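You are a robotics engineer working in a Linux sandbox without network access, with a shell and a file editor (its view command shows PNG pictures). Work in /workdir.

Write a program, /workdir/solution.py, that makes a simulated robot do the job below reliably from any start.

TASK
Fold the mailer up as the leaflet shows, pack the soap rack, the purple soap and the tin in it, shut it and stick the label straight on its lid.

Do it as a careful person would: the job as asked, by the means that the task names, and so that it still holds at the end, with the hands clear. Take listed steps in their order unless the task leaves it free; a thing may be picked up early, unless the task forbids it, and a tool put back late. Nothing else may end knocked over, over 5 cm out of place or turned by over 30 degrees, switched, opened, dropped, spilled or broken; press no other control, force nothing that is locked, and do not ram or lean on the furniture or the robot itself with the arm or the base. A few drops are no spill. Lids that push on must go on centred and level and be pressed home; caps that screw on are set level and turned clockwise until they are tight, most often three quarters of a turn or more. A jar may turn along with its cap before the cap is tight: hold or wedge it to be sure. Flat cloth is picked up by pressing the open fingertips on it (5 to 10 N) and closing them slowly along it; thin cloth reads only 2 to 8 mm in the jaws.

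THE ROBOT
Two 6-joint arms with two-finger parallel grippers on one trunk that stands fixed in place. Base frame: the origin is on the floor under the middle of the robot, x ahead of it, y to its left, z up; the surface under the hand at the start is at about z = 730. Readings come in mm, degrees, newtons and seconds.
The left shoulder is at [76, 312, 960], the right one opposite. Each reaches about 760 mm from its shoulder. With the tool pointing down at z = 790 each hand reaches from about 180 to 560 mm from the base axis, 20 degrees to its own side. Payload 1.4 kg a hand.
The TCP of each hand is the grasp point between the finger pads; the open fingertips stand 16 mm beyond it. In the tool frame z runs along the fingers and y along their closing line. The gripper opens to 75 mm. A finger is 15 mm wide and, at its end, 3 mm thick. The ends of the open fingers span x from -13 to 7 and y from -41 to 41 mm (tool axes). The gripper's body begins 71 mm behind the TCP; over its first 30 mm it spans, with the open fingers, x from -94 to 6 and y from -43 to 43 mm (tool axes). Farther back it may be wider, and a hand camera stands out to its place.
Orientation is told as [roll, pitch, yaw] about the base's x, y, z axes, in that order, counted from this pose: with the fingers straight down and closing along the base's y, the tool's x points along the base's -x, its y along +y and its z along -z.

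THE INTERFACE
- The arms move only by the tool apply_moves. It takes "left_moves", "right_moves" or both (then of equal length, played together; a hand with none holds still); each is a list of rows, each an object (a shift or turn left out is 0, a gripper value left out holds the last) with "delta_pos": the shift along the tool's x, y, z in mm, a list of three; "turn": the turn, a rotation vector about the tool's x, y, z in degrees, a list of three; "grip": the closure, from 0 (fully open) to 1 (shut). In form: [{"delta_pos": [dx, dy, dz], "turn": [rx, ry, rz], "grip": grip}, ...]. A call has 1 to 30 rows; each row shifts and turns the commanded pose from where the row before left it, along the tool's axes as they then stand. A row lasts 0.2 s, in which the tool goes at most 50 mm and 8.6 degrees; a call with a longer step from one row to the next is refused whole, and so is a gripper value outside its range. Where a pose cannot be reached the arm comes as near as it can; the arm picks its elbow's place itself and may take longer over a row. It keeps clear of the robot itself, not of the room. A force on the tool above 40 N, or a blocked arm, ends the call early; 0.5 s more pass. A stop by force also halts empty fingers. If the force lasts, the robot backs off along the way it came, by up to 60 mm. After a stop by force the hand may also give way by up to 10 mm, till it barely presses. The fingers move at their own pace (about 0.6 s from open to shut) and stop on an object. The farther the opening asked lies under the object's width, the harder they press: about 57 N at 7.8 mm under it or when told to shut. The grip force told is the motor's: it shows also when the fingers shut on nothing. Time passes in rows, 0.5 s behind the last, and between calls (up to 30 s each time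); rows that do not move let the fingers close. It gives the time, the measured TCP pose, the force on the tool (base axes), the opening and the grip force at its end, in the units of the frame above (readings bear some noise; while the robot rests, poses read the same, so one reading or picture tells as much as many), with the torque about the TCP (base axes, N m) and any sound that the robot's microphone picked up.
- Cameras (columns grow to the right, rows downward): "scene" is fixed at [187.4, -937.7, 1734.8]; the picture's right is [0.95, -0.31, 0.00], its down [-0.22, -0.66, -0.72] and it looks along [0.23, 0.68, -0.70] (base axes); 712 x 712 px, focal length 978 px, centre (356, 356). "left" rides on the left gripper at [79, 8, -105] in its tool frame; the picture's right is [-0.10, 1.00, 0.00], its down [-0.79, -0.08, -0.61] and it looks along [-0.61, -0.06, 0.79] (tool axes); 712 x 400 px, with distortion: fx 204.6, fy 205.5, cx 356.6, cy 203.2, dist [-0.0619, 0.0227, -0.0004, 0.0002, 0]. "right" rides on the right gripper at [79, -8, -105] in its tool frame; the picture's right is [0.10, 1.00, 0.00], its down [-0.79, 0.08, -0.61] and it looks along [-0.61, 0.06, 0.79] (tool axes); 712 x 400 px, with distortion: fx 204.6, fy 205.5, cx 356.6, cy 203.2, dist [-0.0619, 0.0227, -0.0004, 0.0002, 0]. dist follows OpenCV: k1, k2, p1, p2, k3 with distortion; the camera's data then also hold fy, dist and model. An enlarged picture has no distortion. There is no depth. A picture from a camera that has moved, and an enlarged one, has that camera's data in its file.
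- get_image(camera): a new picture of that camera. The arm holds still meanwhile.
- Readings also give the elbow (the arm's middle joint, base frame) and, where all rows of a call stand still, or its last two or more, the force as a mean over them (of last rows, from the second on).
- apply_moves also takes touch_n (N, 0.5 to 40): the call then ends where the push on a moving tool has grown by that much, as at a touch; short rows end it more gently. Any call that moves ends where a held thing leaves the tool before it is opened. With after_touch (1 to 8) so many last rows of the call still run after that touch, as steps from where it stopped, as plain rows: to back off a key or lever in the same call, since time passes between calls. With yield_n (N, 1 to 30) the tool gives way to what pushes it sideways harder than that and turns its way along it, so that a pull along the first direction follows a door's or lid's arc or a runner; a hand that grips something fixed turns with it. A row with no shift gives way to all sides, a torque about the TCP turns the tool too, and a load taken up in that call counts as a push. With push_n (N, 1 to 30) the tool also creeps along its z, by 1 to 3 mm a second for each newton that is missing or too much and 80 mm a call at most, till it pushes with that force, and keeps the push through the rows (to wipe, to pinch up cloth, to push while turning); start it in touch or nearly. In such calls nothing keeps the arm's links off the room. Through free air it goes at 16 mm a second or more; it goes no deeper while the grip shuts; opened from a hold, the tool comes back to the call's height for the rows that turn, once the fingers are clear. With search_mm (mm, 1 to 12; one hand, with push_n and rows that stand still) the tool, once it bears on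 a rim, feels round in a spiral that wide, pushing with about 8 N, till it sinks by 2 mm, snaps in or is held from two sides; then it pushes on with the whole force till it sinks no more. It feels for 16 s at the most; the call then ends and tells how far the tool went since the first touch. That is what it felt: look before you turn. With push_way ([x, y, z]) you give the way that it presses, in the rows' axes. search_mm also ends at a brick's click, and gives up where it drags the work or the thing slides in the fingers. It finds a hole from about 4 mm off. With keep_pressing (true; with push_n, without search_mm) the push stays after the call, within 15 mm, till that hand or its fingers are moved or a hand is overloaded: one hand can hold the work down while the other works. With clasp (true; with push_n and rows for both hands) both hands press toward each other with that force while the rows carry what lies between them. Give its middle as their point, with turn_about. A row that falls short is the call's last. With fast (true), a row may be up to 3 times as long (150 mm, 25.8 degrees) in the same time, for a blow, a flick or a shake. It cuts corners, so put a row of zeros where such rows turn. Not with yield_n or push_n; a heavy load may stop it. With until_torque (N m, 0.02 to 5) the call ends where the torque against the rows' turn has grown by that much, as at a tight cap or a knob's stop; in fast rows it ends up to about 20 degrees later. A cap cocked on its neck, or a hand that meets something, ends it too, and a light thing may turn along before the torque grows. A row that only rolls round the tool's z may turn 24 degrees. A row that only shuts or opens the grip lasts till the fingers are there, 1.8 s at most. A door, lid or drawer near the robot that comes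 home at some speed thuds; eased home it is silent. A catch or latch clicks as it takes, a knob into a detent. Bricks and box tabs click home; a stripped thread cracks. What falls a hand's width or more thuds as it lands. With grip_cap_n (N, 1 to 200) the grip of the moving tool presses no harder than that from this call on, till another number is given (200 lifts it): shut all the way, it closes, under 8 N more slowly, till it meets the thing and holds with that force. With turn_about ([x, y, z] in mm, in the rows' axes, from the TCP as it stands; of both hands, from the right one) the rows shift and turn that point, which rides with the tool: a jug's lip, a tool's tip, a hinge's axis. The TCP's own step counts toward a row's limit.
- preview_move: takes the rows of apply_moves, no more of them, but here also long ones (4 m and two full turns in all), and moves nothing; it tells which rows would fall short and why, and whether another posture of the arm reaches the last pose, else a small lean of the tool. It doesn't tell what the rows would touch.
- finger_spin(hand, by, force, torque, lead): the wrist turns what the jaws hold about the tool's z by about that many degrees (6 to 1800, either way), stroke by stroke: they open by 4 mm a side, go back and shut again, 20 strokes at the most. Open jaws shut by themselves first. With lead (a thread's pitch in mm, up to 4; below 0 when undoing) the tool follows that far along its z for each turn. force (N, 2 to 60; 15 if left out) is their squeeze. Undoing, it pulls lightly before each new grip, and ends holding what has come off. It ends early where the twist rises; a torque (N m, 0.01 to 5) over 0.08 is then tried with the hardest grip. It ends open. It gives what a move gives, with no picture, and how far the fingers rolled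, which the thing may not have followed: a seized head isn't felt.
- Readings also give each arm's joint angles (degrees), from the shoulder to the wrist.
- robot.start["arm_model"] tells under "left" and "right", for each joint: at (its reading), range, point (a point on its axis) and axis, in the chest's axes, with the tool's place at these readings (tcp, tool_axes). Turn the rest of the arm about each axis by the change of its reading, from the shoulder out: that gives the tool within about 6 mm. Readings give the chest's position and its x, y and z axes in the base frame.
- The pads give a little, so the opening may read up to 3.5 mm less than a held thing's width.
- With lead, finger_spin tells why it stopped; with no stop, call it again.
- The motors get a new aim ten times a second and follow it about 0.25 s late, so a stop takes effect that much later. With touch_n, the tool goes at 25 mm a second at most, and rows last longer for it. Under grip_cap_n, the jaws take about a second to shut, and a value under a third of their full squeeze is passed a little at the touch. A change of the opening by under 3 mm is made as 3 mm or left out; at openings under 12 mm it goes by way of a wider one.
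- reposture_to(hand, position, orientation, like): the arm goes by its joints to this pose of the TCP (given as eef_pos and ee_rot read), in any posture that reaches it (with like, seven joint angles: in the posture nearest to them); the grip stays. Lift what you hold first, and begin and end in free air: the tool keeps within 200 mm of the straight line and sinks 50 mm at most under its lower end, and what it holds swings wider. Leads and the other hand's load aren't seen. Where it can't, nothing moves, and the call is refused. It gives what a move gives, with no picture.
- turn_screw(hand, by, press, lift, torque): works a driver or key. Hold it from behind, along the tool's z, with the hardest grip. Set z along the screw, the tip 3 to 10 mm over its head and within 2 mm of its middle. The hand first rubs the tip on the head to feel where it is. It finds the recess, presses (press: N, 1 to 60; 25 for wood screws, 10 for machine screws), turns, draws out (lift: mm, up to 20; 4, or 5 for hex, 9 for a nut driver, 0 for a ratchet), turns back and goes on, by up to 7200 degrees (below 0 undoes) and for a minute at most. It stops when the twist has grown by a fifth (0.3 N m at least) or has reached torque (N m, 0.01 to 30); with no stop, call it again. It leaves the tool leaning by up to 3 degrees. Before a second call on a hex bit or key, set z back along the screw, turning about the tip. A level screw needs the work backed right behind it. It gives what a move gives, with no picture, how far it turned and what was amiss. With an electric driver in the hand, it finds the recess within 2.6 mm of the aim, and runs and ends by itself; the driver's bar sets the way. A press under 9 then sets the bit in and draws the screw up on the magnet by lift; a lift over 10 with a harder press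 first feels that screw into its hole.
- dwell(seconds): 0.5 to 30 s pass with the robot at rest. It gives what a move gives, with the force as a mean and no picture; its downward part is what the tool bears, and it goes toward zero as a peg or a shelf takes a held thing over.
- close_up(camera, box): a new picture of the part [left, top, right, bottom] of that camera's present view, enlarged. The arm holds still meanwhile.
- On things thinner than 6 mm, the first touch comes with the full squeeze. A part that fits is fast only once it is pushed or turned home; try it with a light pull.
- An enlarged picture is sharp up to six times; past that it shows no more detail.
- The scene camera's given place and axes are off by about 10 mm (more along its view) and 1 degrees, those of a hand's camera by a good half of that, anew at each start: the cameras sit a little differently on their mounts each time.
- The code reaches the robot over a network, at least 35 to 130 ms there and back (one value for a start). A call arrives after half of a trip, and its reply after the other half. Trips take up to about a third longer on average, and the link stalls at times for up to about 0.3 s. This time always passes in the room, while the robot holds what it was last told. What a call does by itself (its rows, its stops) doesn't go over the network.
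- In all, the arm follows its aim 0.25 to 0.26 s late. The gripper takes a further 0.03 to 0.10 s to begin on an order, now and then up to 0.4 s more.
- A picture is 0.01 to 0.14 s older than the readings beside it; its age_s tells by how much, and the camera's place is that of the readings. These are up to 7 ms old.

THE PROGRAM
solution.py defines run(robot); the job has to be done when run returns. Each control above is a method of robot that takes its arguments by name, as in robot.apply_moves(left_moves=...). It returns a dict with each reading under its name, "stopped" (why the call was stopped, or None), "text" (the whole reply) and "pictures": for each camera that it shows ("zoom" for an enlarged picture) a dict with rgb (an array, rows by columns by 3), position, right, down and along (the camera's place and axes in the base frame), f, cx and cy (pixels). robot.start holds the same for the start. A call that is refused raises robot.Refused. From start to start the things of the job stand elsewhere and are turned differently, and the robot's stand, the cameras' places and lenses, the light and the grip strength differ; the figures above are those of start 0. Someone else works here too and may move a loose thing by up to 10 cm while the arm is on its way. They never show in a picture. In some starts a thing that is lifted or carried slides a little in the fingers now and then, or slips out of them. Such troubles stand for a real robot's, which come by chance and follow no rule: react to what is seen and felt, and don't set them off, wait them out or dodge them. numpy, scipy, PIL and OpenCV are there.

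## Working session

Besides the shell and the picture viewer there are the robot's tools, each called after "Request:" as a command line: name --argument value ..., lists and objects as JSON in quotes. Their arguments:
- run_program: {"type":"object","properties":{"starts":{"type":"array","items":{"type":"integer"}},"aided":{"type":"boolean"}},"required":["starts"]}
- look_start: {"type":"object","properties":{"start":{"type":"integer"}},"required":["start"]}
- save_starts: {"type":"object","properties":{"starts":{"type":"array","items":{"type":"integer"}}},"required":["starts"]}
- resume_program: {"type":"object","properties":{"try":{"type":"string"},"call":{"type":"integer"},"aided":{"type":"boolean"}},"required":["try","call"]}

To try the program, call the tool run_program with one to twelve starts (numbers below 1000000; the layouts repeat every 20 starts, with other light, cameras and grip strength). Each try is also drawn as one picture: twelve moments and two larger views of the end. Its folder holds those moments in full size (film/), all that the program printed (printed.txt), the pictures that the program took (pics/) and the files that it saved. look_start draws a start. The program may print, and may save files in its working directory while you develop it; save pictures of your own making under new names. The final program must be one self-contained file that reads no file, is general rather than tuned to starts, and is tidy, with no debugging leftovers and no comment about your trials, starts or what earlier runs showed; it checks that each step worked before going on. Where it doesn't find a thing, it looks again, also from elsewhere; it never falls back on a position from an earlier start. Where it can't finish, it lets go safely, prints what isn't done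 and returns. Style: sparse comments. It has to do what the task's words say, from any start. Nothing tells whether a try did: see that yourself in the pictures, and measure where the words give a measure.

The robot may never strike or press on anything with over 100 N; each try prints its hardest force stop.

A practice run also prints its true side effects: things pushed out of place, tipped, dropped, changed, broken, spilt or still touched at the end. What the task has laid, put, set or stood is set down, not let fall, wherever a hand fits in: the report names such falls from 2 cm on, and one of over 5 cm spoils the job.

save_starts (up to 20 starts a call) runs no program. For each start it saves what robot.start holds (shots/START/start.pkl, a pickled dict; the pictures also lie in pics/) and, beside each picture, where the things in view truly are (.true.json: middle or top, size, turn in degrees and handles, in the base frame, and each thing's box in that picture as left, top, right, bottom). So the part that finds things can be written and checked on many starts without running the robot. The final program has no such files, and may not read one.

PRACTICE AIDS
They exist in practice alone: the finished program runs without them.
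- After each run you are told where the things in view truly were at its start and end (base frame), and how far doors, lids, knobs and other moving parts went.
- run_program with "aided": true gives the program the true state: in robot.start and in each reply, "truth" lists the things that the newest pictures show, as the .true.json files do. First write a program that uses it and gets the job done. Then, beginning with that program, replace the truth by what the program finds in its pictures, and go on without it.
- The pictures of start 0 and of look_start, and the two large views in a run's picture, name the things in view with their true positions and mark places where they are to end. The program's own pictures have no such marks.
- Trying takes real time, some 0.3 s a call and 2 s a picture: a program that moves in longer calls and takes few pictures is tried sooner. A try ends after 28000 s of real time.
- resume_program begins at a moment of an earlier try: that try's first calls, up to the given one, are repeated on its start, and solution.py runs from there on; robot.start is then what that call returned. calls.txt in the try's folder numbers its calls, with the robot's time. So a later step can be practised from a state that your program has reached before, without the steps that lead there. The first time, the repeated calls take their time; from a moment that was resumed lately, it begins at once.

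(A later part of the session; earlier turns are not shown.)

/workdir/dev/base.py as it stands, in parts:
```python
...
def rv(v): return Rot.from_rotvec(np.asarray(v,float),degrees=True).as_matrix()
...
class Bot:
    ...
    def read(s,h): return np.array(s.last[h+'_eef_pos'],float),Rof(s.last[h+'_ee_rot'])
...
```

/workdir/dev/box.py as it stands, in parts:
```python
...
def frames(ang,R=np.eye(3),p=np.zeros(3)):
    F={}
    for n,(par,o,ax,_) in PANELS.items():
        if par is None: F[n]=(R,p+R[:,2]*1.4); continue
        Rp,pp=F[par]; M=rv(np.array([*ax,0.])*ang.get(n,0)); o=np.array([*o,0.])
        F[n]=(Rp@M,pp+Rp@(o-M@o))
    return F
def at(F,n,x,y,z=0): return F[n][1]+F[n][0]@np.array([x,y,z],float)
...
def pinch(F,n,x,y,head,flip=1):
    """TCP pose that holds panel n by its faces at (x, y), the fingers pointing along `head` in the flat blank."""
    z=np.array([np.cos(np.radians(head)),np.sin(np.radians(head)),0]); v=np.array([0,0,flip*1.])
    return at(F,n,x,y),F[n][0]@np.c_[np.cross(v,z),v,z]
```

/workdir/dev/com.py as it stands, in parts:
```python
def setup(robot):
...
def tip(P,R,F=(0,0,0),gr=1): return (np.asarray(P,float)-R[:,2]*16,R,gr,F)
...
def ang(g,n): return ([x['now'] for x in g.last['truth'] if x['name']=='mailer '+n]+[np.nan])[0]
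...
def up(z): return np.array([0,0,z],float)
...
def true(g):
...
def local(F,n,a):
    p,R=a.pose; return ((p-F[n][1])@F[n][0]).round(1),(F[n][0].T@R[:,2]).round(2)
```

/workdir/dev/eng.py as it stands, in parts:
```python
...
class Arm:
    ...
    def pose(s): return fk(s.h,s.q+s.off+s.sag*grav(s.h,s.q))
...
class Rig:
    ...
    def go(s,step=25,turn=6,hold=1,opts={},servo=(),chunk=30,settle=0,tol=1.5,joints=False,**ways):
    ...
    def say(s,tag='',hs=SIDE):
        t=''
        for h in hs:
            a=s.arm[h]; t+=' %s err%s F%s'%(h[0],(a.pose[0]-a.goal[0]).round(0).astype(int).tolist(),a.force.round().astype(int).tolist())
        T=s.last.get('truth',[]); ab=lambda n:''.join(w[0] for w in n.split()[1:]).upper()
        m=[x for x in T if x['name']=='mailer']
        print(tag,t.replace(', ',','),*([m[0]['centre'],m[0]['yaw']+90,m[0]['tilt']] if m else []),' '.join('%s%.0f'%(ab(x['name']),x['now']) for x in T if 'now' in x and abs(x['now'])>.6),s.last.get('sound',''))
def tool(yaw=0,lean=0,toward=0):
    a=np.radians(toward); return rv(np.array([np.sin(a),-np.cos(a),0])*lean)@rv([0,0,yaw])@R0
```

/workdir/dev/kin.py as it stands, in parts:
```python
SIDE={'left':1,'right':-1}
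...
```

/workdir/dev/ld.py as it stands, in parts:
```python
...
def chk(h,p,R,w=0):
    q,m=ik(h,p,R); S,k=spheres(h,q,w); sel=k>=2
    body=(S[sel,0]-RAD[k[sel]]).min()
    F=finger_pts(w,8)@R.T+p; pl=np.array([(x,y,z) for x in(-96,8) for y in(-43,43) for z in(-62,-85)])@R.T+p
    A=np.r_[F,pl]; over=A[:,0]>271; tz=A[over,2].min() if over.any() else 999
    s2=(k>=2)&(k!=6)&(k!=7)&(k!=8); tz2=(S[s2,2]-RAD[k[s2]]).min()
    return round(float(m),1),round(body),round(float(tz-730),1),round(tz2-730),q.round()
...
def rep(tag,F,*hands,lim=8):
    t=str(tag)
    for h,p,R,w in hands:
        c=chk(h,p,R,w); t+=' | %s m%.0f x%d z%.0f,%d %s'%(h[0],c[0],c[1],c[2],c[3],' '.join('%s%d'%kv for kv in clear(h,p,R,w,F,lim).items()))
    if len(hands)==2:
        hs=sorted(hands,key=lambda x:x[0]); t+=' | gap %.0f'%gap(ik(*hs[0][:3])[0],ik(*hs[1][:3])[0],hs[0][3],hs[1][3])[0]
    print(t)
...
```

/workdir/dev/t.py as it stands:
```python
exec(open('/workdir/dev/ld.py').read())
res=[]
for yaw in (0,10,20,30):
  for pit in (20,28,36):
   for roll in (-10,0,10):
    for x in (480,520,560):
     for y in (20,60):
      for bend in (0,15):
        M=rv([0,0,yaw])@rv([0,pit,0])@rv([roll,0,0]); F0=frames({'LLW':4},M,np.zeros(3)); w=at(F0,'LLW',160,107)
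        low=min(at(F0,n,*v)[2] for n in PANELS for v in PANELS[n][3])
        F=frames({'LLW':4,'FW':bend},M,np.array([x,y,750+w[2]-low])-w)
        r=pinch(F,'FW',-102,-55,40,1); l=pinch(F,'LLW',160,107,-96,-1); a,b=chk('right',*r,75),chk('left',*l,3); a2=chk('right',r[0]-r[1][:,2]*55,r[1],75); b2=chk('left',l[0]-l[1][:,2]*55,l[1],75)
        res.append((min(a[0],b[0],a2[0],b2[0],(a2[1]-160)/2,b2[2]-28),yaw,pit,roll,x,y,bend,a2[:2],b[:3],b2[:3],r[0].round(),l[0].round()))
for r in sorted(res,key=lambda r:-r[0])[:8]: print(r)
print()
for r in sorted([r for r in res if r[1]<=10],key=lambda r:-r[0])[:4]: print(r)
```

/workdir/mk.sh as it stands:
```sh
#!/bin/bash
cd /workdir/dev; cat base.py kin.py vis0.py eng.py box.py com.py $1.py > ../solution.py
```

```bash
cd /workdir; sed -i 's/for roll in (-10,0,10)/for roll in (10,18,26)/; s/750+w\[2\]-low/765+w[2]-low/; s/b2\[2\]-28/b2[2]-15/; s/for pit in (20,28,36)/for pit in (25,32,39)/' dev/t.py; python3 dev/t.py | cut -c1-170
```

```text
(19.2, 30, 32, 18, 520, 60, 15, (20.4, 278), (23.9, 408, 62.8), (19.2, 396, 60.4), array([ 390., -197.,  969.]), array([520.,  60., 864.]))
(19.0, 30, 32, 18, 560, 60, 15, (21.0, 318), (23.4, 448, 62.8), (19.0, 436, 60.4), array([ 430., -197.,  969.]), array([560.,  60., 864.]))
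(18.1, 30, 39, 26, 560, 60, 15, (19.6, 326), (20.8, 469, 83.9), (18.1, 464, 86.9), array([ 428., -191., 1004.]), array([560.,  60., 887.]))
(17.5, 30, 32, 18, 480, 60, 15, (17.5, 238), (24.6, 368, 62.8), (19.3, 356, 60.4), array([ 350., -197.,  969.]), array([480.,  60., 864.]))
(17.4, 30, 39, 26, 520, 60, 15, (17.4, 286), (21.1, 429, 83.9), (18.2, 424, 86.9), array([ 388., -191., 1004.]), array([520.,  60., 887.]))
(16.9, 20, 39, 26, 520, 20, 15, (20.9, 225), (18.4, 446, 83.9), (16.9, 450, 86.9), array([ 346., -204., 1004.]), array([520.,  20., 887.]))
(16.7, 20, 39, 26, 520, 60, 15, (21.3, 225), (17.1, 446, 83.9), (16.7, 450, 86.9), array([ 346., -164., 1004.]), array([520.,  60., 887.]))
(16.5, 20, 25, 18, 520, 20, 15, (16.5, 193), (22.4, 416, 64.4), (18.7, 412, 62.4), array([ 337., -214.,  931.]), array([520.,  20., 856.]))

(9.1, 10, 25, 10, 560, 20, 15, (23.7, 190), (12.4, 467, 36.9), (9.1, 468, 28.1), array([ 349., -181.,  932.]), array([560.,  20., 836.]))
(7.5, 10, 32, 10, 520, 20, 15, (26.8, 178), (11.2, 433, 37.0), (7.5, 436, 28.3), array([ 322., -179.,  970.]), array([520.,  20., 846.]))
(7.3, 10, 32, 10, 560, 20, 15, (28.1, 218), (10.5, 473, 37.0), (7.3, 476, 28.3), array([ 362., -179.,  970.]), array([560.,  20., 846.]))
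(5.6, 10, 39, 10, 520, 20, 15, (31.3, 211), (9.5, 441, 37.2), (5.6, 444, 28.5), array([ 339., -176., 1005.]), array([520.,  20., 854.]))
```

```bash
cd /workdir; cat > dev/e19.py <<'E'
def run(robot):
    g,L,Rr,B=setup(robot); L.grip=1
    wx,wy,he=160,107,-96
    def holdL(F,gr=1,back=0): p,R=pinch(F,'LLW',wx,wy,he,-1); return (p-R[:,2]*back,R,gr)
    def holdR(F,gr=1,back=0): p,R=pinch(F,'FW',-102,-55,40,1); return (p-R[:,2]*back,R,gr)
    M=rv([0,0,25])@rv([0,30,0])@rv([17,0,0]); A={'LLW':4,'FW':8}
    P=np.array([530,45,860])-at(frames(A,M,np.zeros(3)),'LLW',wx,wy); F=frames(A,M,P)
    p,R,_=holdR(F,0,70)
    g.go(joints=True,right=[(p+[0,-60,0],R,0)])
    g.go(step=12,turn=4,left=[(L.goal[0]+[30,0,40],rv([0,12,0])@L.goal[1],1),holdL(F)]); g.say('air')
    Ft=frames(*true(g)); print('sag',((at(Ft,'FW',-102,-55)-at(F,'FW',-102,-55))@M).round())
    g.go(right=[holdR(F,0,70)]); robot.get_image(camera='right')
    g.go(step=10,right=[holdR(F,0)]); g.go(hold=4,right=[holdR(F)]); g.say('FW pinch'); print(Rr.width,local(frames(*true(g)),'FW',Rr),local(frames(*true(g)),'LLW',L))
    robot.get_image(camera='scene')
    g.go(hold=3,left=[holdL(F,0)]); p,R,_=holdL(F,0,70); g.go(left=[(p,R,0),(p+[-60,120,120],rv([-20,0,0])@R,0)]); g.say('L out')
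    Hg=np.array([400-45.5,-70,731.4])
    def FW(th,z=0,yaw=0):
        M=rv([0,0,yaw]); return holdR(frames({'FW':th},M,Hg+up(z-1.4)+M@[45.5,0,0]))
    g.go(step=15,turn=4,right=[FW(42,170,5)]); g.say('over')
    g.go(step=10,turn=4,right=[FW(48,100),FW(55,40),FW(62,0)]); g.say('down')
    for th in (90,120,88):
        g.go(step=8,turn=3,servo=['right'],settle=3,right=[FW(x) for x in np.linspace(g.th if hasattr(g,'th') else 62,th,5)[1:]]); g.th=th; g.say(th,['right'])
    print(Rr.width,local(frames(*true(g)),'FW',Rr))
    g.go(hold=4,right=[(*FW(88)[:2],.4)]); g.say('rest',[])
    robot.get_image(camera='right'); robot.get_image(camera='scene')
E
./mk.sh e19
```

```text
(no output)
```

Request:
resume_program --try "022_start1" --call 19 --aided true

```text
start 1: the program ran to its end; ended at 88 s after 27 calls; force stops 0; side effects: sp box front is still touched; picture: runs/023_start1/film.png
truly, at the start (base frame, mm): mailer middle [452.0, -55.0, 731.0], turned -89.0 degrees; soap rack middle [564.0, 272.0, 750.0], turned -83.0 degrees; mailer inside top [456.0, -55.0, 733.0], turned -89.0 degrees; purple soap middle [397.0, 243.0, 750.0], turned -76.0 degrees; tin middle [480.0, 258.0, 750.0], turned -90.0 degrees; label middle [453.0, -390.0, 806.0], turned -90.0 degrees; mailer right front ear middle [375.0, -157.0, 731.0], turned to -0.0 degrees (shut 90.0, open 0.0); mailer front wall middle [372.0, -57.0, 731.0], turned to -0.0 degrees (shut 90.0, open 0.0); mailer right outer wall middle [454.0, -173.0, 731.0], turned to -0.0 degrees (shut 90.0, open 0.0); mailer right wall top middle [455.0, -211.0, 731.0], turned to -0.0 degrees (shut 90.0, open 0.0); mailer left front ear middle [371.0, 43.0, 731.0], turned to -0.0 degrees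 (shut 90.0, open 0.0); mailer right inner wall middle [456.0, -248.0, 731.0], turned to -0.0 degrees (shut 90.0, open 0.0); mailer right back ear middle [532.0, -154.0, 731.0], turned to 0.0 degrees (shut 90.0, open 0.0); mailer back wall middle [532.0, -54.0, 731.0], turned to -0.0 degrees (shut 90.0, open 0.0); mailer left outer wall middle [449.0, 63.0, 731.0], turned to -0.0 degrees (shut 90.0, open 0.0); mailer left wall top middle [449.0, 100.0, 731.0], turned to 0.0 degrees (shut 90.0, open 0.0)
truly, at the end (base frame, mm): mailer middle [409.0, -73.0, 732.0], turned -90.0 degrees; soap rack middle [564.0, 272.0, 750.0], turned -83.0 degrees; mailer inside top [413.0, -73.0, 733.0], turned -90.0 degrees; purple soap middle [397.0, 243.0, 750.0], turned -76.0 degrees; tin middle [480.0, 258.0, 750.0], turned -90.0 degrees; label middle [453.0, -390.0, 806.0], turned -90.0 degrees; mailer right front ear middle [350.0, -173.0, 761.0], turned to 0.0 degrees (shut 90.0, open 0.0); mailer front wall middle [349.0, -73.0, 763.0], turned to 65.9 degrees (shut 90.0, open 0.0); mailer right outer wall middle [409.0, -191.0, 732.0], turned to -0.0 degrees (shut 90.0, open 0.0); mailer right wall top middle [409.0, -228.0, 732.0], turned to 0.5 degrees (shut 90.0, open 0.0); mailer right back ear middle [487.0, -172.0, 732.0], turned to 0.3 degrees (shut 90.0, open 0.0); mailer back wall middle [489.0, -72.0, 732.0], turned to -0.0 degrees (shut 90.0, open 0.0); mailer left front ear middle [349.0, 27.0, 761.0], turned to 0.0 degrees (shut 90.0, open 0.0); mailer right inner wall middle [409.0, -265.0, 732.0], turned to 0.7 degrees (shut 90.0, open 0.0); mailer left outer wall middle [408.0, 45.0, 732.0], turned to 0.4 degrees (shut 90.0, open 0.0); order board middle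 [480.0, 258.0, 736.0], turned -80.0 degrees
truly, parts that move: mailer right front ear turns from 90 (shut) to 0 (open) degrees: -0 at the start, -0 to -0 on the way, 0 at the end; mailer front wall turns from 90 (shut) to 0 (open) degrees: -0 at the start, -7.6 to 118.7 on the way, 65.9 at the end; mailer right outer wall turns from 90 (shut) to 0 (open) degrees: -0 at the start, -1.4 to 1.8 on the way, -0 at the end; mailer right wall top turns from 90 (shut) to 0 (open) degrees: -0 at the start, -0 to 1.3 on the way, 0.5 at the end; mailer left front ear turns from 90 (shut) to 0 (open) degrees: -0 at the start, -0 to -0 on the way, 0 at the end; mailer right inner wall turns from 90 (shut) to 0 (open) degrees: -0 at the start, -0 to 1.3 on the way, 0.7 at the end; mailer right back ear turns from 90 (shut) to 0 (open) degrees: 0 at the start, 0 to 0.3 on the way, 0.3 at the end; mailer back wall turns from 90 (shut) to 0 (open) degrees: -0 at the start, -2.9 to 5.9 on the way, -0 at the end
air  l err[-1,-1,-3] F[8,-1,-5] r err[2,-2,-1] F[-3,4,0] [426.0, -116.0, 905.0] 14.0 35 LLW2 L-2 RWT1 RIW1 
sag [ -4.  -2. -21.]
FW pinch  l err[0,-1,-2] F[8,-1,-4] r err[1,0,-1] F[0,0,0] [432.0, -117.0, 913.0] 15.0 37 LLW3 FW5 ROW-1 BW2 
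2.3 (array([-97.3, -52.7,  -2.9]), array([ 0.76,  0.65, -0.01])) (array([162.5, 110.7,  -1.5]), array([-0.09, -1.  ,  0.  ]))
UNREACH left [475. 202. 968.] [ -9.  72.  53. 143.   1. -53.] -54.5
L out  l err[31,-28,-93] F[-5,-3,2] r err[1,0,-2] F[1,-1,0] [429.0, -117.0, 907.0] 15.0 42 ROW-1 RIW1 
over  l err[23,-29,-87] F[-8,-4,2] r err[-1,3,3] F[4,-1,0] [388.0, -65.0, 880.0] 6.0 38 FW3 ROW-1 RIW1 
down  l err[23,-29,-87] F[-6,-3,3] r err[10,4,7] F[-3,2,4] [410.0, -67.0, 737.0] 0.0 6 FW53 RIW1 BW6 
90  r err[1,1,1] F[-2,1,1] [400.0, -71.0, 733.0] 0.0 2 FW88 BW2 RIW1 
120  r err[0,0,0] F[-1,0,0] [400.0, -71.0, 733.0] 0.0 2 FW119 BW2 RIW1 
88  r err[-1,0,-1] F[4,-1,1] [398.0, -74.0, 732.0] -1.0 1 FW88 RIW1 LOW1 
2.3 (array([-100.5,  -52.1,    1.3]), array([ 0.76,  0.64, -0.01]))
rest  [409.0, -73.0, 732.0] 0.0 0 FW66 RIW1
```

```bash
cd /workdir
tail -8 runs/023_start1/calls.txt
cat > dev/e20.py <<'E'
def run(robot):
    g,L,Rr,B=setup(robot)
    def hold(th,gr=1,back=0): p,R=pinch(frames({'FW':th},Ry,O),'FW',-104,-20,22,1); return (p-R[:,2]*back,R,gr)
    def arc(a,b): g.go(step=10,turn=4,servo=['right'],settle=2,right=[hold(x) for x in np.linspace(a,b,int(abs(a-b)/8)+2)[1:]])
    g.go(joints=True,left=[(np.array([330,200,950]),tool(0),0)])
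    p,R=Rr.goal; g.go(right=[(p-R[:,2]*45,R,.4)]); g.say('free',[])
    for th,t in ((119,0),(119,10),(119,30),(135,0),(135,10),(148,0)):
        Ry,O=pose(g); a=ang(g,'front wall')
        g.go(right=[hold(a,.4,40)]); g.go(right=[hold(a,.4)]); g.go(hold=3,right=[hold(a)])
        arc(a,th)
        if t: g.last=robot.dwell(seconds=t)
        m=ang(g,'front wall'); b=a+8; arc(th,b); g.go(hold=3,right=[hold(b,.4)]); g.go(right=[hold(b,.4,40)]); r=ang(g,'front wall')
        g.last=robot.dwell(seconds=15); print(th,t,'max',m,'rest',r,ang(g,'front wall'))
E
./mk.sh e20
```

```text
39 80.9 s apply_moves
40 84.0 s apply_moves
41 84.8 s apply_moves
42 85.5 s apply_moves
43 86.3 s apply_moves
44 87.9 s apply_moves
45 87.9 s get_image
46 88.0 s get_image
```

Request:
resume_program --try "023_start1" --call 46 --aided true

```text
start 1: the program ran to its end; ended at 340 s after 76 calls; force stops 0; side effects: none; picture: runs/024_start1/film.png
truly, at the start (base frame, mm): mailer middle [452.0, -55.0, 731.0], turned -89.0 degrees; soap rack middle [564.0, 272.0, 750.0], turned -83.0 degrees; mailer inside top [456.0, -55.0, 733.0], turned -89.0 degrees; purple soap middle [397.0, 243.0, 750.0], turned -76.0 degrees; tin middle [480.0, 258.0, 750.0], turned -90.0 degrees; label middle [453.0, -390.0, 806.0], turned -90.0 degrees; mailer right front ear middle [375.0, -157.0, 731.0], turned to -0.0 degrees (shut 90.0, open 0.0); mailer front wall middle [372.0, -57.0, 731.0], turned to -0.0 degrees (shut 90.0, open 0.0); mailer right outer wall middle [454.0, -173.0, 731.0], turned to -0.0 degrees (shut 90.0, open 0.0); mailer right wall top middle [455.0, -211.0, 731.0], turned to -0.0 degrees (shut 90.0, open 0.0); mailer left front ear middle [371.0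, 43.0, 731.0], turned to -0.0 degrees (shut 90.0, open 0.0); mailer right inner wall middle [456.0, -248.0, 731.0], turned to -0.0 degrees (shut 90.0, open 0.0); mailer right back ear middle [532.0, -154.0, 731.0], turned to 0.0 degrees (shut 90.0, open 0.0); mailer back wall middle [532.0, -54.0, 731.0], turned to -0.0 degrees (shut 90.0, open 0.0); mailer left outer wall middle [449.0, 63.0, 731.0], turned to -0.0 degrees (shut 90.0, open 0.0); mailer left wall top middle [449.0, 100.0, 731.0], turned to 0.0 degrees (shut 90.0, open 0.0)
truly, at the end (base frame, mm): mailer middle [431.0, -67.0, 732.0], turned -87.0 degrees; soap rack middle [564.0, 273.0, 750.0], turned -83.0 degrees; mailer inside top [435.0, -67.0, 733.0], turned -87.0 degrees; purple soap middle [397.0, 244.0, 750.0], turned -76.0 degrees; tin middle [480.0, 258.0, 750.0], turned -90.0 degrees; label middle [453.0, -390.0, 806.0], turned -90.0 degrees; mailer front wall middle [377.0, -70.0, 765.0], turned to 76.2 degrees (shut 90.0, open 0.0); mailer right front ear middle [383.0, -169.0, 763.0], turned to 0.5 degrees (shut 90.0, open 0.0); mailer right outer wall middle [437.0, -185.0, 732.0], turned to 0.1 degrees (shut 90.0, open 0.0); mailer left front ear middle [372.0, 30.0, 763.0], turned to -1.3 degrees (shut 90.0, open 0.0); mailer right wall top middle [439.0, -223.0, 732.0], turned to 0.5 degrees (shut 90.0, open 0.0); mailer back wall middle [511.0, -63.0, 732.0], turned to 0.0 degrees (shut 90.0, open 0.0); mailer right back ear middle [514.0, -163.0, 732.0], turned to 1.3 degrees (shut 90.0, open 0.0); mailer right inner wall middle [441.0, -260.0, 732.0], turned to 0.5 degrees (shut 90.0, open 0.0); mailer left outer wall middle [425.0, 51.0, 732.0], turned to 0.4 degrees (shut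 90.0, open 0.0); mailer left back ear middle [504.0, 37.0, 732.0], turned to 1.4 degrees (shut 90.0, open 0.0)
truly, parts that move: mailer right front ear turns from 90 (shut) to 0 (open) degrees: -0 at the start, -2.4 to 1.2 on the way, 0.5 at the end; mailer front wall turns from 90 (shut) to 0 (open) degrees: -0 at the start, -1.5 to 128.3 on the way, 76.2 at the end; mailer right outer wall turns from 90 (shut) to 0 (open) degrees: -0 at the start, -1.4 to 2.4 on the way, 0.1 at the end; mailer right wall top turns from 90 (shut) to 0 (open) degrees: -0 at the start, -0 to 1.3 on the way, 0.5 at the end; mailer left front ear turns from 90 (shut) to 0 (open) degrees: -0 at the start, -1.3 to -0 on the way, -1.3 at the end; mailer right inner wall turns from 90 (shut) to 0 (open) degrees: -0 at the start, -0 to 1.3 on the way, 0.5 at the end; mailer right back ear turns from 90 (shut) to 0 (open) degrees: 0 at the start, 0 to 2.1 on the way, 1.3 at the end; mailer back wall turns from 90 (shut) to 0 (open) degrees: -0 at the start, -0.1 to 5.9 on the way, 0 at the end
free  [414.0, -78.0, 732.0] 3.0 0 FW63 RIW1 LBE1 
119 0 max 118.4 rest 65.9 65.9
119 10 max 119.5 rest 69.8 69.8
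119 30 max 119.6 rest 70.0 70.0
UNREACH right [417. -95. 775.] [13. 75. 50. 93. 59. 99.] -3.6
UNREACH right [420. -95. 773.] [ 12.  83.  41. 109.  61.  96.] -11.8
UNREACH right [420. -95. 773.] [ 12.  85.  41. 114.  64.  96.] -11.8
UNREACH right [417. -95. 775.] [ 12.  79.  52. 105.  68.  97.] -3.7
135 0 max 126.1 rest 74.9 74.9
UNREACH right [420. -89. 775.] [13. 76. 48. 94. 59. 99.] -4.6
UNREACH right [423. -89. 773.] [ 13.  86.  35. 113.  61.  97.] -13.7
UNREACH right [423. -89. 773.] [ 13.  87.  37. 115.  64.  96.] -13.7
UNREACH right [420. -89. 775.] [ 13.  80.  50. 106.  68.  96.] -4.6
135 10 max 125.0 rest 76.2 76.2
UNREACH right [410. -95. 775.] [13. 76. 48. 96. 60. 96.] -6.1
UNREACH right [421. -95. 762.] [ 13. 103.  10. 137.  71.  93.] -35.4
UNREACH right [421. -95. 762.] [ 13. 103.  10. 137.  71.  93.] -35.4
UNREACH right [418. -95. 766.] [ 14. 102.  10. 135.  72.  93.] -32.6
148 0 max 128.3 rest 76.2 76.2
```

```bash
cd /workdir
cat > dev/t.py <<'E'
exec(open('/workdir/dev/ld.py').read())
for cx,cy,yaw in ((350,-70,0),(350,-100,-20),(370,-70,-30),(370,-110,-30),(400,-90,-45)):
  for ga,y in ((5,-20),(22,-20),(35,-40)):
    t=''
    for th in (45,65,90,125,140,155):
        F=frames({'FW':th},rv([0,0,yaw]),np.array([cx,cy,730.])); c=chk('right',*pinch(F,'FW',-104,y,ga,1),3); t+=' %d:m%.0f,x%d,z%d'%(th,c[0],c[1],min(c[2],c[3]))
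    print(cx,cy,yaw,ga,t)
E
python3 dev/t.py
```

```text
350 -70 0 5  45:m-20,x83,z29 65:m-13,x148,z38 90:m-4,x260,z44 125:m9,x325,z34 140:m-7,x335,z26 155:m-40,x334,z-4
350 -70 0 22  45:m-3,x83,z28 65:m-2,x147,z38 90:m3,x255,z44 125:m12,x321,z34 140:m5,x336,z19 155:m-19,x343,z-15
350 -70 0 35  45:m-24,x92,z29 65:m8,x155,z39 90:m12,x256,z44 125:m18,x307,z21 140:m13,x326,z3 155:m-8,x337,z-26
350 -100 -20 5  45:m-56,x84,z29 65:m-41,x138,z38 90:m-25,x228,z44 125:m-4,x301,z34 140:m5,x326,z26 155:m-11,x336,z-4
350 -100 -20 22  45:m-34,x69,z30 65:m-29,x117,z38 90:m-20,x207,z44 125:m-4,x280,z34 140:m4,x302,z19 155:m4,x316,z-11
350 -100 -20 35  45:m-32,x55,z53 65:m-19,x99,z39 90:m-14,x184,z44 125:m-1,x258,z21 140:m6,x276,z3 155:m14,x289,z-22
370 -70 -30 5  45:m-53,x111,z29 65:m-56,x160,z38 90:m-41,x237,z44 125:m-18,x303,z34 140:m-7,x327,z26 155:m-6,x342,z0
370 -70 -30 22  45:m-51,x91,z28 65:m-46,x133,z38 90:m-39,x207,z44 125:m-23,x281,z34 140:m-13,x302,z19 155:m0,x316,z-3
370 -70 -30 35  45:m-36,x72,z29 65:m-38,x107,z39 90:m-36,x171,z44 125:m-26,x256,z21 140:m-18,x273,z3 155:m-5,x287,z-14
370 -110 -30 5  45:m-58,x110,z29 65:m-51,x159,z38 90:m-34,x237,z44 125:m-11,x303,z34 140:m-1,x327,z26 155:m-6,x342,z-2
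370 -110 -30 22  45:m-45,x87,z28 65:m-40,x129,z38 90:m-31,x208,z44 125:m-14,x281,z34 140:m-4,x302,z19 155:m7,x316,z-8
370 -110 -30 35  45:m-30,x66,z29 65:m-31,x102,z39 90:m-27,x174,z44 125:m-14,x256,z21 140:m-5,x273,z3 155:m6,x287,z-16
400 -90 -45 5  45:m-40,x163,z29 65:m-55,x200,z38 90:m-54,x256,z44 125:m-30,x311,z34 140:m-18,x330,z26 155:m-3,x343,z4
400 -90 -45 22  45:m-57,x130,z28 65:m-60,x161,z38 90:m-53,x217,z44 125:m-40,x288,z34 140:m-30,x305,z19 155:m-16,x318,z-3
400 -90 -45 35  45:m-52,x98,z29 65:m-53,x125,z39 90:m-52,x170,z44 125:m-48,x257,z21 140:m-43,x273,z3 155:m-33,x285,z-14
```

```bash
cd /workdir; cat > dev/t.py <<'E'
exec(open('/workdir/dev/ld.py').read())
for cx,cy,yaw in ((370,-70,0),(400,-70,0),(380,-90,-15),(400,-90,-30)):
  for ga,y in ((20,-30),(35,-45),(50,-55)):
    t=''
    for th in (30,45,65,90,125,140,155):
        F=frames({'FW':th},rv([0,0,yaw]),np.array([cx,cy,730.])); c=chk('right',*pinch(F,'FW',-104,y,ga,-1),3); t+=' %d:m%.0f,x%d,z%d'%(th,c[0],c[1],min(c[2],c[3]))
    print(cx,cy,yaw,ga,t)
E
python3 dev/t.py
```

```text
370 -70 0 20  30:m3,x59,z18 45:m13,x91,z28 65:m26,x157,z37 90:m51,x271,z42 125:m15,x345,z33 140:m-16,x355,z25 155:m-43,x323,z8
370 -70 0 35  30:m-40,x54,z18 45:m1,x85,z28 65:m14,x151,z37 90:m41,x266,z42 125:m24,x346,z33 140:m-2,x356,z25 155:m-36,x347,z0
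370 -70 0 50  30:m-65,x56,z19 45:m-25,x88,z29 65:m9,x155,z38 90:m36,x265,z44 125:m31,x347,z34 140:m6,x357,z25 155:m-23,x364,z-12
400 -70 0 20  30:m1,x81,z18 45:m16,x116,z28 65:m31,x186,z37 90:m58,x302,z42 125:m7,x375,z33 140:m-28,x367,z25 155:m-71,x326,z10
400 -70 0 35  30:m-33,x77,z18 45:m6,x111,z28 65:m20,x181,z37 90:m49,x298,z42 125:m17,x376,z33 140:m-16,x386,z25 155:m-45,x350,z5
400 -70 0 50  30:m-51,x82,z19 45:m-9,x117,z29 65:m16,x186,z38 90:m40,x297,z44 125:m24,x377,z34 140:m-3,x387,z25 155:m-36,x376,z-8
380 -90 -15 20  30:m23,x71,z18 45:m22,x102,z28 65:m30,x163,z37 90:m49,x267,z42 125:m26,x349,z33 140:m2,x358,z25 155:m-34,x352,z6
380 -90 -15 35  30:m-12,x56,z18 45:m7,x83,z28 65:m14,x140,z37 90:m35,x242,z42 125:m41,x339,z33 140:m17,x356,z25 155:m-12,x363,z2
380 -90 -15 50  30:m-55,x48,z19 45:m-29,x72,z29 65:m4,x124,z38 90:m24,x221,z44 125:m30,x313,z34 140:m25,x325,z25 155:m4,x333,z-4
400 -90 -30 20  30:m28,x109,z18 45:m41,x137,z28 65:m42,x189,z37 90:m53,x276,z42 125:m39,x346,z33 140:m17,x368,z25 155:m-14,x379,z10
400 -90 -30 35  30:m24,x79,z18 45:m22,x104,z28 65:m24,x152,z37 90:m35,x235,z42 125:m40,x312,z33 140:m31,x329,z25 155:m13,x341,z6
400 -90 -30 50  30:m-19,x62,z19 45:m-0,x83,z29 65:m10,x124,z38 90:m21,x198,z44 125:m32,x284,z34 140:m22,x294,z25 155:m15,x301,z1
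```

```bash
cd /workdir; tail -1 runs/024_start1/calls.txt; cat > dev/e21.py <<'E'
def run(robot):
    g,L,Rr,B=setup(robot)
    def hold(th,gr=1,back=0): p,R=pinch(frames({'FW':th},Ry,O),'FW',-104,-30,25,-1); return (p-R[:,2]*back,R,gr)
    def arc(a,b): g.go(step=10,turn=4,servo=['right'],settle=2,right=[hold(x) for x in np.linspace(a,b,int(abs(a-b)/8)+2)[1:]])
    Ry,O=pose(g); a=ang(g,'front wall')
    g.go(right=[(Rr.goal[0]+up(50),Rr.goal[1],.4)]); g.go(joints=True,right=[hold(a,.4,70)])
    for th,t,b in ((40,6,70),(135,6,88),(145,6,95),(45,10,80),(145,1,90)):
        Ry,O=pose(g); a=ang(g,'front wall')
        g.go(right=[hold(a,.4,40)]); g.go(right=[hold(a,.4)]); g.go(hold=3,right=[hold(a)])
        Ry,O=rv([0,0,-22]),np.array([400 if th>90 else 430,-90,730.]); g.go(step=10,right=[hold(a)])
        arc(a,th)
        if t: g.last=robot.dwell(seconds=t)
        m=ang(g,'front wall'); arc(th,b); g.go(hold=3,right=[hold(b,.3)]); g.go(right=[hold(b,.3,45)]); r=ang(g,'front wall')
        g.last=robot.dwell(seconds=10); print(th,t,'max',m,'rest',r,ang(g,'front wall'))
E
./mk.sh e21
```

```text
122 340.4 s dwell
```

Request:
resume_program --try "024_start1" --call 122 --aided true

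```text
start 1: the program ran to its end; ended at 526 s after 75 calls; force stops 0; side effects: none; picture: runs/025_start1/film.png
truly, at the start (base frame, mm): mailer middle [452.0, -55.0, 731.0], turned -89.0 degrees; soap rack middle [564.0, 272.0, 750.0], turned -83.0 degrees; mailer inside top [456.0, -55.0, 733.0], turned -89.0 degrees; purple soap middle [397.0, 243.0, 750.0], turned -76.0 degrees; tin middle [480.0, 258.0, 750.0], turned -90.0 degrees; label middle [453.0, -390.0, 806.0], turned -90.0 degrees; mailer right front ear middle [375.0, -157.0, 731.0], turned to -0.0 degrees (shut 90.0, open 0.0); mailer front wall middle [372.0, -57.0, 731.0], turned to -0.0 degrees (shut 90.0, open 0.0); mailer right outer wall middle [454.0, -173.0, 731.0], turned to -0.0 degrees (shut 90.0, open 0.0); mailer right wall top middle [455.0, -211.0, 731.0], turned to -0.0 degrees (shut 90.0, open 0.0); mailer left front ear middle [371.0, 43.0, 731.0], turned to -0.0 degrees (shut 90.0, open 0.0); mailer right inner wall middle [456.0, -248.0, 731.0], turned to -0.0 degrees (shut 90.0, open 0.0); mailer right back ear middle [532.0, -154.0, 731.0], turned to 0.0 degrees (shut 90.0, open 0.0); mailer back wall middle [532.0, -54.0, 731.0], turned to -0.0 degrees (shut 90.0, open 0.0); mailer left outer wall middle [449.0, 63.0, 731.0], turned to -0.0 degrees (shut 90.0, open 0.0); mailer left wall top middle [449.0, 100.0, 731.0], turned to 0.0 degrees (shut 90.0, open 0.0)
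truly, at the end (base frame, mm): mailer middle [396.0, -88.0, 732.0], turned -112.0 degrees; soap rack middle [564.0, 273.0, 750.0], turned -83.0 degrees; mailer inside top [400.0, -89.0, 733.0], turned -112.0 degrees; purple soap middle [397.0, 244.0, 750.0], turned -76.0 degrees; tin middle [480.0, 258.0, 750.0], turned -90.0 degrees; label middle [453.0, -390.0, 806.0], turned -90.0 degrees; mailer front wall middle [351.0, -70.0, 766.0], turned to 85.1 degrees (shut 90.0, open 0.0); mailer right front ear middle [313.0, -162.0, 764.0], turned to -1.4 degrees (shut 90.0, open 0.0); mailer right outer wall middle [351.0, -197.0, 732.0], turned to 0.7 degrees (shut 90.0, open 0.0); mailer right wall top middle [337.0, -232.0, 732.0], turned to 0.5 degrees (shut 90.0, open 0.0); mailer left front ear middle [388.0, 23.0, 764.0], turned to -1.4 degrees (shut 90.0, open 0.0); mailer right back ear middle [431.0, -210.0, 732.0], turned to 1.3 degrees (shut 90.0, open 0.0); mailer back wall middle [470.0, -118.0, 732.0], turned to -0.0 degrees (shut 90.0, open 0.0); mailer right inner wall middle [323.0, -266.0, 733.0], turned to 0.5 degrees (shut 90.0, open 0.0); mailer left outer wall middle [440.0, 21.0, 732.0], turned to 0.4 degrees (shut 90.0, open 0.0); mailer left back ear middle [506.0, -25.0, 732.0], turned to 1.3 degrees (shut 90.0, open 0.0)
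truly, parts that move: mailer right front ear turns from 90 (shut) to 0 (open) degrees: -0 at the start, -13.4 to 1.2 on the way, -1.4 at the end; mailer front wall turns from 90 (shut) to 0 (open) degrees: -0 at the start, -0 to 143.1 on the way, 85.1 at the end; mailer right outer wall turns from 90 (shut) to 0 (open) degrees: -0 at the start, -0 to 2.4 on the way, 0.7 at the end; mailer right wall top turns from 90 (shut) to 0 (open) degrees: -0 at the start, -0 to 0.5 on the way, 0.5 at the end; mailer left front ear turns from 90 (shut) to 0 (open) degrees: -0 at the start, -13.4 to -0 on the way, -1.4 at the end; mailer right inner wall turns from 90 (shut) to 0 (open) degrees: -0 at the start, -0 to 0.7 on the way, 0.5 at the end; mailer right back ear turns from 90 (shut) to 0 (open) degrees: 0 at the start, 0 to 2.1 on the way, 1.3 at the end; mailer back wall turns from 90 (shut) to 0 (open) degrees: -0 at the start, -0.1 to 3.3 on the way, -0 at the end
40 6 max 43.8 rest 69.6 69.6
135 6 max 134.5 rest 78.9 78.9
145 6 max 143.1 rest 85.1 85.1
45 10 max 49.9 rest 79.6 79.6
145 1 max 142.4 rest 85.1 85.1
```

```bash
cd /workdir
tail -1 runs/025_start1/calls.txt
cat > dev/t.py <<'E'
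exec(open('/workdir/dev/ld.py').read())
import itertools
def conf(b,cx,cy,yaw,pit,wend):
    I=lambda xs,ys:np.interp(b,xs,ys)
    A={'BW':b,'FW':I((80,135),(85,58)),'L':I((90,140),(0,-18)),'LLW':I((0,90,142),(25,8,wend))}
    M=rv([0,0,yaw])@rv([0,I((20,135),(0,pit)),0]); return frames(A,M,np.array([cx+45.5,cy,730+I((0,50),(45,25))])-M@[45.5,0,0])
res=[]
for cx,cy,yaw,pit,wend,be,ga in itertools.product((370,400),(-70,-30),(-10,0,12),(20,35),(-8,8),(0,10),(15,30)):
    m=[]
    for b in (0,40,80,110,142):
        F=conf(b,cx,cy,yaw,pit,wend); a=chk('right',*pinch(F,'FW',-104,15,ga,-1),3); c=chk('left',*pinch(F,'LLW',160,105,-90-be,-1),3); m.append((a[0],c[0],(a[1]-160)/2,c[2],c[3]))
    res.append((np.min(m),cx,cy,yaw,pit,wend,be,ga,np.min(m,0)))
res.sort(key=lambda r:-r[0])
for r in res[:6]: print(r)
_,cx,cy,yaw,pit,wend,be,ga,_=res[0]
for b in (0,40,80,110,125,142):
    F=conf(b,cx,cy,yaw,pit,wend); rep(b,F,('right',*pinch(F,'FW',-104,15,ga,-1),3),('left',*pinch(F,'LLW',160,105,-90-be,-1),3))
E
python3 dev/t.py
```

```text
197 525.5 s dwell
(np.float64(25.1), 370, -70, 12, 20, -8, 10, 15, array([41.7, 25.1, 31.5, 40.1, 59. ]))
(np.float64(25.1), 370, -70, 12, 20, -8, 10, 30, array([43.3, 25.1, 33.5, 40.1, 59. ]))
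(np.float64(24.9), 400, -70, 12, 20, -8, 10, 15, array([38.1, 24.9, 46.5, 40.1, 59. ]))
(np.float64(24.9), 400, -70, 12, 20, -8, 10, 30, array([45.5, 24.9, 49. , 40.1, 59. ]))
(np.float64(23.9), 370, -70, 12, 35, -8, 10, 15, array([27.8, 23.9, 44.5, 40.1, 58. ]))
(np.float64(23.9), 370, -70, 12, 35, -8, 10, 30, array([35.4, 23.9, 47. , 40.1, 58. ]))
0 | r m56 x249 z88,182  | l m25 x402 z40,69  | gap 186
40 | r m53 x264 z77,172  | l m32 x366 z90,80  | gap 136
80 | r m42 x283 z84,179  | l m36 x293 z124,66  | gap 69
110 | r m53 x258 z92,187  | l m26 x252 z130,61  | gap 58
125 | r m54 x236 z95,189  | l m26 x239 z128,60  | gap 55
142 | r m51 x223 z97,190 TF4 | l m26 x222 z119,59  | gap 46
```

```bash
cd /workdir; cat > dev/e22.py <<'E'
def run(robot):
    g,L,Rr,B=setup(robot)
    def hR(F,gr=1,back=0): p,R=pinch(F,'FW',-100,15,25,-1); return (p-R[:,2]*back,R,gr)
    def hL(F,gr=1,back=0): p,R=pinch(F,'LLW',160,103,-100,-1); return (p-R[:,2]*back,R,gr)
    def conf(b,cx=385,cy=-70,yaw=12,pit=20,wend=-8):
        I=lambda xs,ys:np.interp(b,xs,ys)
        A={'BW':b,'FW':I((80,135),(85,58)),'L':I((90,140),(0,-18)),'LLW':I((0,90,142),(22,8,wend))}
        M=rv([0,0,yaw])@rv([0,I((20,135),(0,pit)),0]); return frames(A,M,np.array([cx+45.5,cy,730+I((0,50),(45,25))])-M@[45.5,0,0])
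    F=frames(*true(g))
    g.go(right=[hR(F,.4,45)]); g.go(right=[hR(F,.4)]); g.go(hold=3,right=[hR(F)])
    F=conf(0); g.go(step=12,turn=4,right=[(Rr.goal[0]+up(30),Rr.goal[1],1),hR(F)]); g.say('up')
    p,R,_=hL(F,0,75); d=up(-12); g.go(joints=True,left=[(p+up(40),R,0)])
    print('sag',(at(frames(*true(g)),'LLW',160,103)-at(F,'LLW',160,103)).round())
    g.go(step=10,left=[(p+[0,0,-25],R,0),(hL(F)[0]+d,R,0)]); g.go(hold=4,left=[(hL(F)[0]+d,R,1)]); g.go(left=[hL(F)]); g.say('pinch')
    def loc(): F=frames(*true(g)); print('   ',*local(F,'LLW',L),*local(F,'FW',Rr))
    loc()
    def arc(a,b):
        Fs=[conf(x) for x in np.linspace(a,b,int(abs(a-b)/6)+2)[1:]]
        g.go(step=15,turn=7,hold=0,chunk=3,settle=3,servo=SIDE,left=[hL(F) for F in Fs],right=[hR(F) for F in Fs]); g.say(b)
    arc(0,60); arc(60,110); loc(); arc(110,142); loc(); robot.get_image(camera='scene'); robot.dwell(seconds=5); arc(142,85); loc()
    F=conf(85); g.go(hold=3,left=[hL(F,0)]); g.go(left=[hL(F,0,70)]); g.say('rest')
    robot.get_image(camera='scene')
E
./mk.sh e22
```

```text
(no output)
```

Request:
resume_program --try "025_start1" --call 197 --aided true

```text
start 1: the program ran to its end; ended at 578 s after 40 calls; force stops 0; side effects: sp box front is still touched; picture: runs/026_start1/film.png
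truly, at the start (base frame, mm): mailer middle [452.0, -55.0, 731.0], turned -89.0 degrees; soap rack middle [564.0, 272.0, 750.0], turned -83.0 degrees; mailer inside top [456.0, -55.0, 733.0], turned -89.0 degrees; purple soap middle [397.0, 243.0, 750.0], turned -76.0 degrees; tin middle [480.0, 258.0, 750.0], turned -90.0 degrees; label middle [453.0, -390.0, 806.0], turned -90.0 degrees; mailer right front ear middle [375.0, -157.0, 731.0], turned to -0.0 degrees (shut 90.0, open 0.0); mailer front wall middle [372.0, -57.0, 731.0], turned to -0.0 degrees (shut 90.0, open 0.0); mailer right outer wall middle [454.0, -173.0, 731.0], turned to -0.0 degrees (shut 90.0, open 0.0); mailer right wall top middle [455.0, -211.0, 731.0], turned to -0.0 degrees (shut 90.0, open 0.0); mailer left front ear middle [371.0, 43.0, 731.0], turned to -0.0 degrees (shut 90.0, open 0.0); mailer right inner wall middle [456.0, -248.0, 731.0], turned to -0.0 degrees (shut 90.0, open 0.0); mailer right back ear middle [532.0, -154.0, 731.0], turned to 0.0 degrees (shut 90.0, open 0.0); mailer back wall middle [532.0, -54.0, 731.0], turned to -0.0 degrees (shut 90.0, open 0.0); mailer left outer wall middle [449.0, 63.0, 731.0], turned to -0.0 degrees (shut 90.0, open 0.0); mailer left wall top middle [449.0, 100.0, 731.0], turned to 0.0 degrees (shut 90.0, open 0.0)
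truly, at the end (base frame, mm): mailer middle [383.0, -64.0, 759.0], turned -78.0 degrees; soap rack middle [564.0, 273.0, 750.0], turned -83.0 degrees; mailer inside top [387.0, -63.0, 759.0], turned -78.0 degrees; purple soap middle [397.0, 244.0, 750.0], turned -76.0 degrees; tin middle [480.0, 258.0, 750.0], turned -90.0 degrees; label middle [453.0, -390.0, 806.0], turned -90.0 degrees; mailer front wall middle [345.0, -76.0, 810.0], turned to 71.7 degrees (shut 90.0, open 0.0); mailer left lid wing middle [469.0, 48.0, 838.0], turned to 1.8 degrees (shut 90.0, open 0.0); mailer left front ear middle [324.0, 21.0, 816.0], turned to -1.3 degrees (shut 90.0, open 0.0); mailer right front ear middle [366.0, -173.0, 802.0], turned to -1.3 degrees (shut 90.0, open 0.0); mailer back wall middle [444.0, -52.0, 770.0], turned to 77.0 degrees (shut 90.0, open 0.0); mailer left back ear middle [422.0, 46.0, 775.0], turned to -1.1 degrees (shut 90.0, open 0.0); mailer left outer wall middle [358.0, 51.0, 767.0], turned to -0.6 degrees (shut 90.0, open 0.0); mailer left wall top middle [350.0, 88.0, 769.0], turned to 0.1 degrees (shut 90.0, open 0.0); mailer left inner wall middle [342.0, 124.0, 772.0], turned to 0.0 degrees (shut 90.0, open 0.0); mailer lid middle [491.0, -46.0, 832.0], turned to -3.4 degrees (shut 90.0, open 0.0)
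truly, parts that move: mailer right front ear turns from 90 (shut) to 0 (open) degrees: -0 at the start, -13.4 to 0.5 on the way, -1.3 at the end; mailer front wall turns from 90 (shut) to 0 (open) degrees: -0 at the start, -0 to 143.1 on the way, 71.7 at the end; mailer right outer wall turns from 90 (shut) to 0 (open) degrees: -0 at the start, -0 to 0.8 on the way, 0.4 at the end; mailer right wall top turns from 90 (shut) to 0 (open) degrees: -0 at the start, -0 to 0.5 on the way, 0.5 at the end; mailer left front ear turns from 90 (shut) to 0 (open) degrees: -0 at the start, -13.4 to -0 on the way, -1.3 at the end; mailer right inner wall turns from 90 (shut) to 0 (open) degrees: -0 at the start, -0 to 0.5 on the way, 0.5 at the end; mailer right back ear turns from 90 (shut) to 0 (open) degrees: 0 at the start, 0 to 1.3 on the way, 1.3 at the end; mailer back wall turns from 90 (shut) to 0 (open) degrees: -0 at the start, -0.1 to 142.9 on the way, 77 at the end
up  l err[0,0,0] F[0,0,0] r err[0,0,-1] F[-1,0,-4] [384.0, -82.0, 767.0] 12.0 8 FW78 LFE-1 RFE-1 LBE1 RBE1 
sag [ -3.  -0. -39.]
pinch  l err[0,0,-2] F[8,0,-4] r err[0,0,1] F[-2,2,-3] [384.0, -81.0, 776.0] 12.0 0 LLW22 FW86 LFE-1 LBE1 L-2 RFE-1 TF1 
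    [161.8 104.1  -1.5] [-0.16 -0.99 -0.  ] [-100.9   15.9    0.9] [0.9  0.43 0.01]
60  l err[5,1,3] F[3,2,4] r err[-5,-3,-1] F[-4,0,-6] [375.0, -84.0, 774.0] 12.0 13 LLW14 FW107 LBE1 LFE-1 L31 RFE-1 BW11 TF1 
110  l err[13,3,8] F[8,5,6] r err[-19,-9,-4] F[-7,-2,-8] [356.0, -91.0, 786.0] 13.0 15 LLW4 FW109 LBE1 LFE-1 L62 BW15 RFE-1 TF1 
    [163.3 105.5  10.5] [-0.17 -0.98  0.03] [-103.    14.7    6. ] [0.9  0.43 0.06]
142  l err[-5,1,-5] F[8,1,2] r err[2,-1,1] F[-4,-2,-1] [383.0, -82.0, 762.0] 13.0 31 LLW-9 FW48 L-10 LFE-1 LBE-13 TF1 BW143 RFE-1 
    [168.7 105.    4.6] [-0.19 -0.98  0.01] [-101.5   15.4    3.2] [0.91 0.42 0.05]
85  l err[-5,-1,-3] F[-1,0,-4] r err[2,-1,0] F[2,-1,-2] [388.0, -84.0, 759.0] 12.0 16 LLW8 FW78 LFE-1 LBE-1 BW95 L-7 RFE-1 TF1 
    [166.9 107.    1.3] [-0.19 -0.98 -0.01] [-102.    17.8    0.4] [0.9  0.43 0.01]
rest  l err[1,-1,0] F[4,-3,-4] r err[0,13,5] F[2,0,-3] [383.0, -64.0, 759.0] 12.0 23 FW72 LLW2 LFE-1 RFE-1 BW77 LBE-1 L-3
```

```bash
cd /workdir
tail -1 runs/026_start1/calls.txt
cat > dev/e23.py <<'E'
def run(robot):
    g,L,Rr,B=setup(robot); Rr.grip=1
    def hR(F,gr=1,back=0,y=-52,ga=45): p,R=pinch(F,'FW',-100,y,ga,-1); return (p-R[:,2]*back,R,gr)
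    g.go(left=[(L.goal[0]+[0,60,40],L.goal[1],1)])
    F=frames({'FW':82},np.eye(3),np.array([400,-70,730.])); g.go(step=10,turn=4,right=[hR(F,y=17,ga=25)]); g.go(hold=3,right=[hR(F,.4,y=17,ga=25)]); g.say('down',[])
    F=frames(*true(g)); g.go(step=15,right=[hR(F,.4,25,y=17,ga=25),hR(F,.4,10),hR(F,.4)]); g.go(hold=3,right=[hR(F)])
    Ry,O=np.eye(3),np.array([400,-70,730.]); F=frames({'FW':88},Ry,O); g.go(step=8,right=[hR(F),(*hR(F),(0,0,-10))]); g.say('held')
    T=tool(90,48,-90); Ry,O=pose(g)
    for n,w in (('LFE','FW'),('LBE','BW')):
        s=1 if n=='LBE' else -1; A=true(g)[0]
        def P(e,r=30,dz=0): F=frames({w:A[w],n:e},Ry,O); return tip(at(F,n,s*(45.5+33),80+r,-4)+up(dz),T)
        g.go(joints=True,left=[tip(P(-25)[0]+T[:,2]*16+[0,70,30],T)]); g.go(left=[P(-25)])
        for a,b in ((-25,60),(60,100),(100,140)):
            g.go(step=8,hold=0,chunk=3,settle=2,servo=['left'],left=[P(e) for e in np.linspace(a,b,int((b-a)/12)+1)[1:]]); g.say(n+str(b))
        robot.dwell(seconds=4); robot.get_image(camera='scene')
        g.go(step=10,left=[P(120),P(100),P(80),tip(P(80)[0]+T[:,2]*16+[0,60,20],T)]); g.say('rest',[])
E
./mk.sh e23
```

```text
237 577.6 s get_image
```

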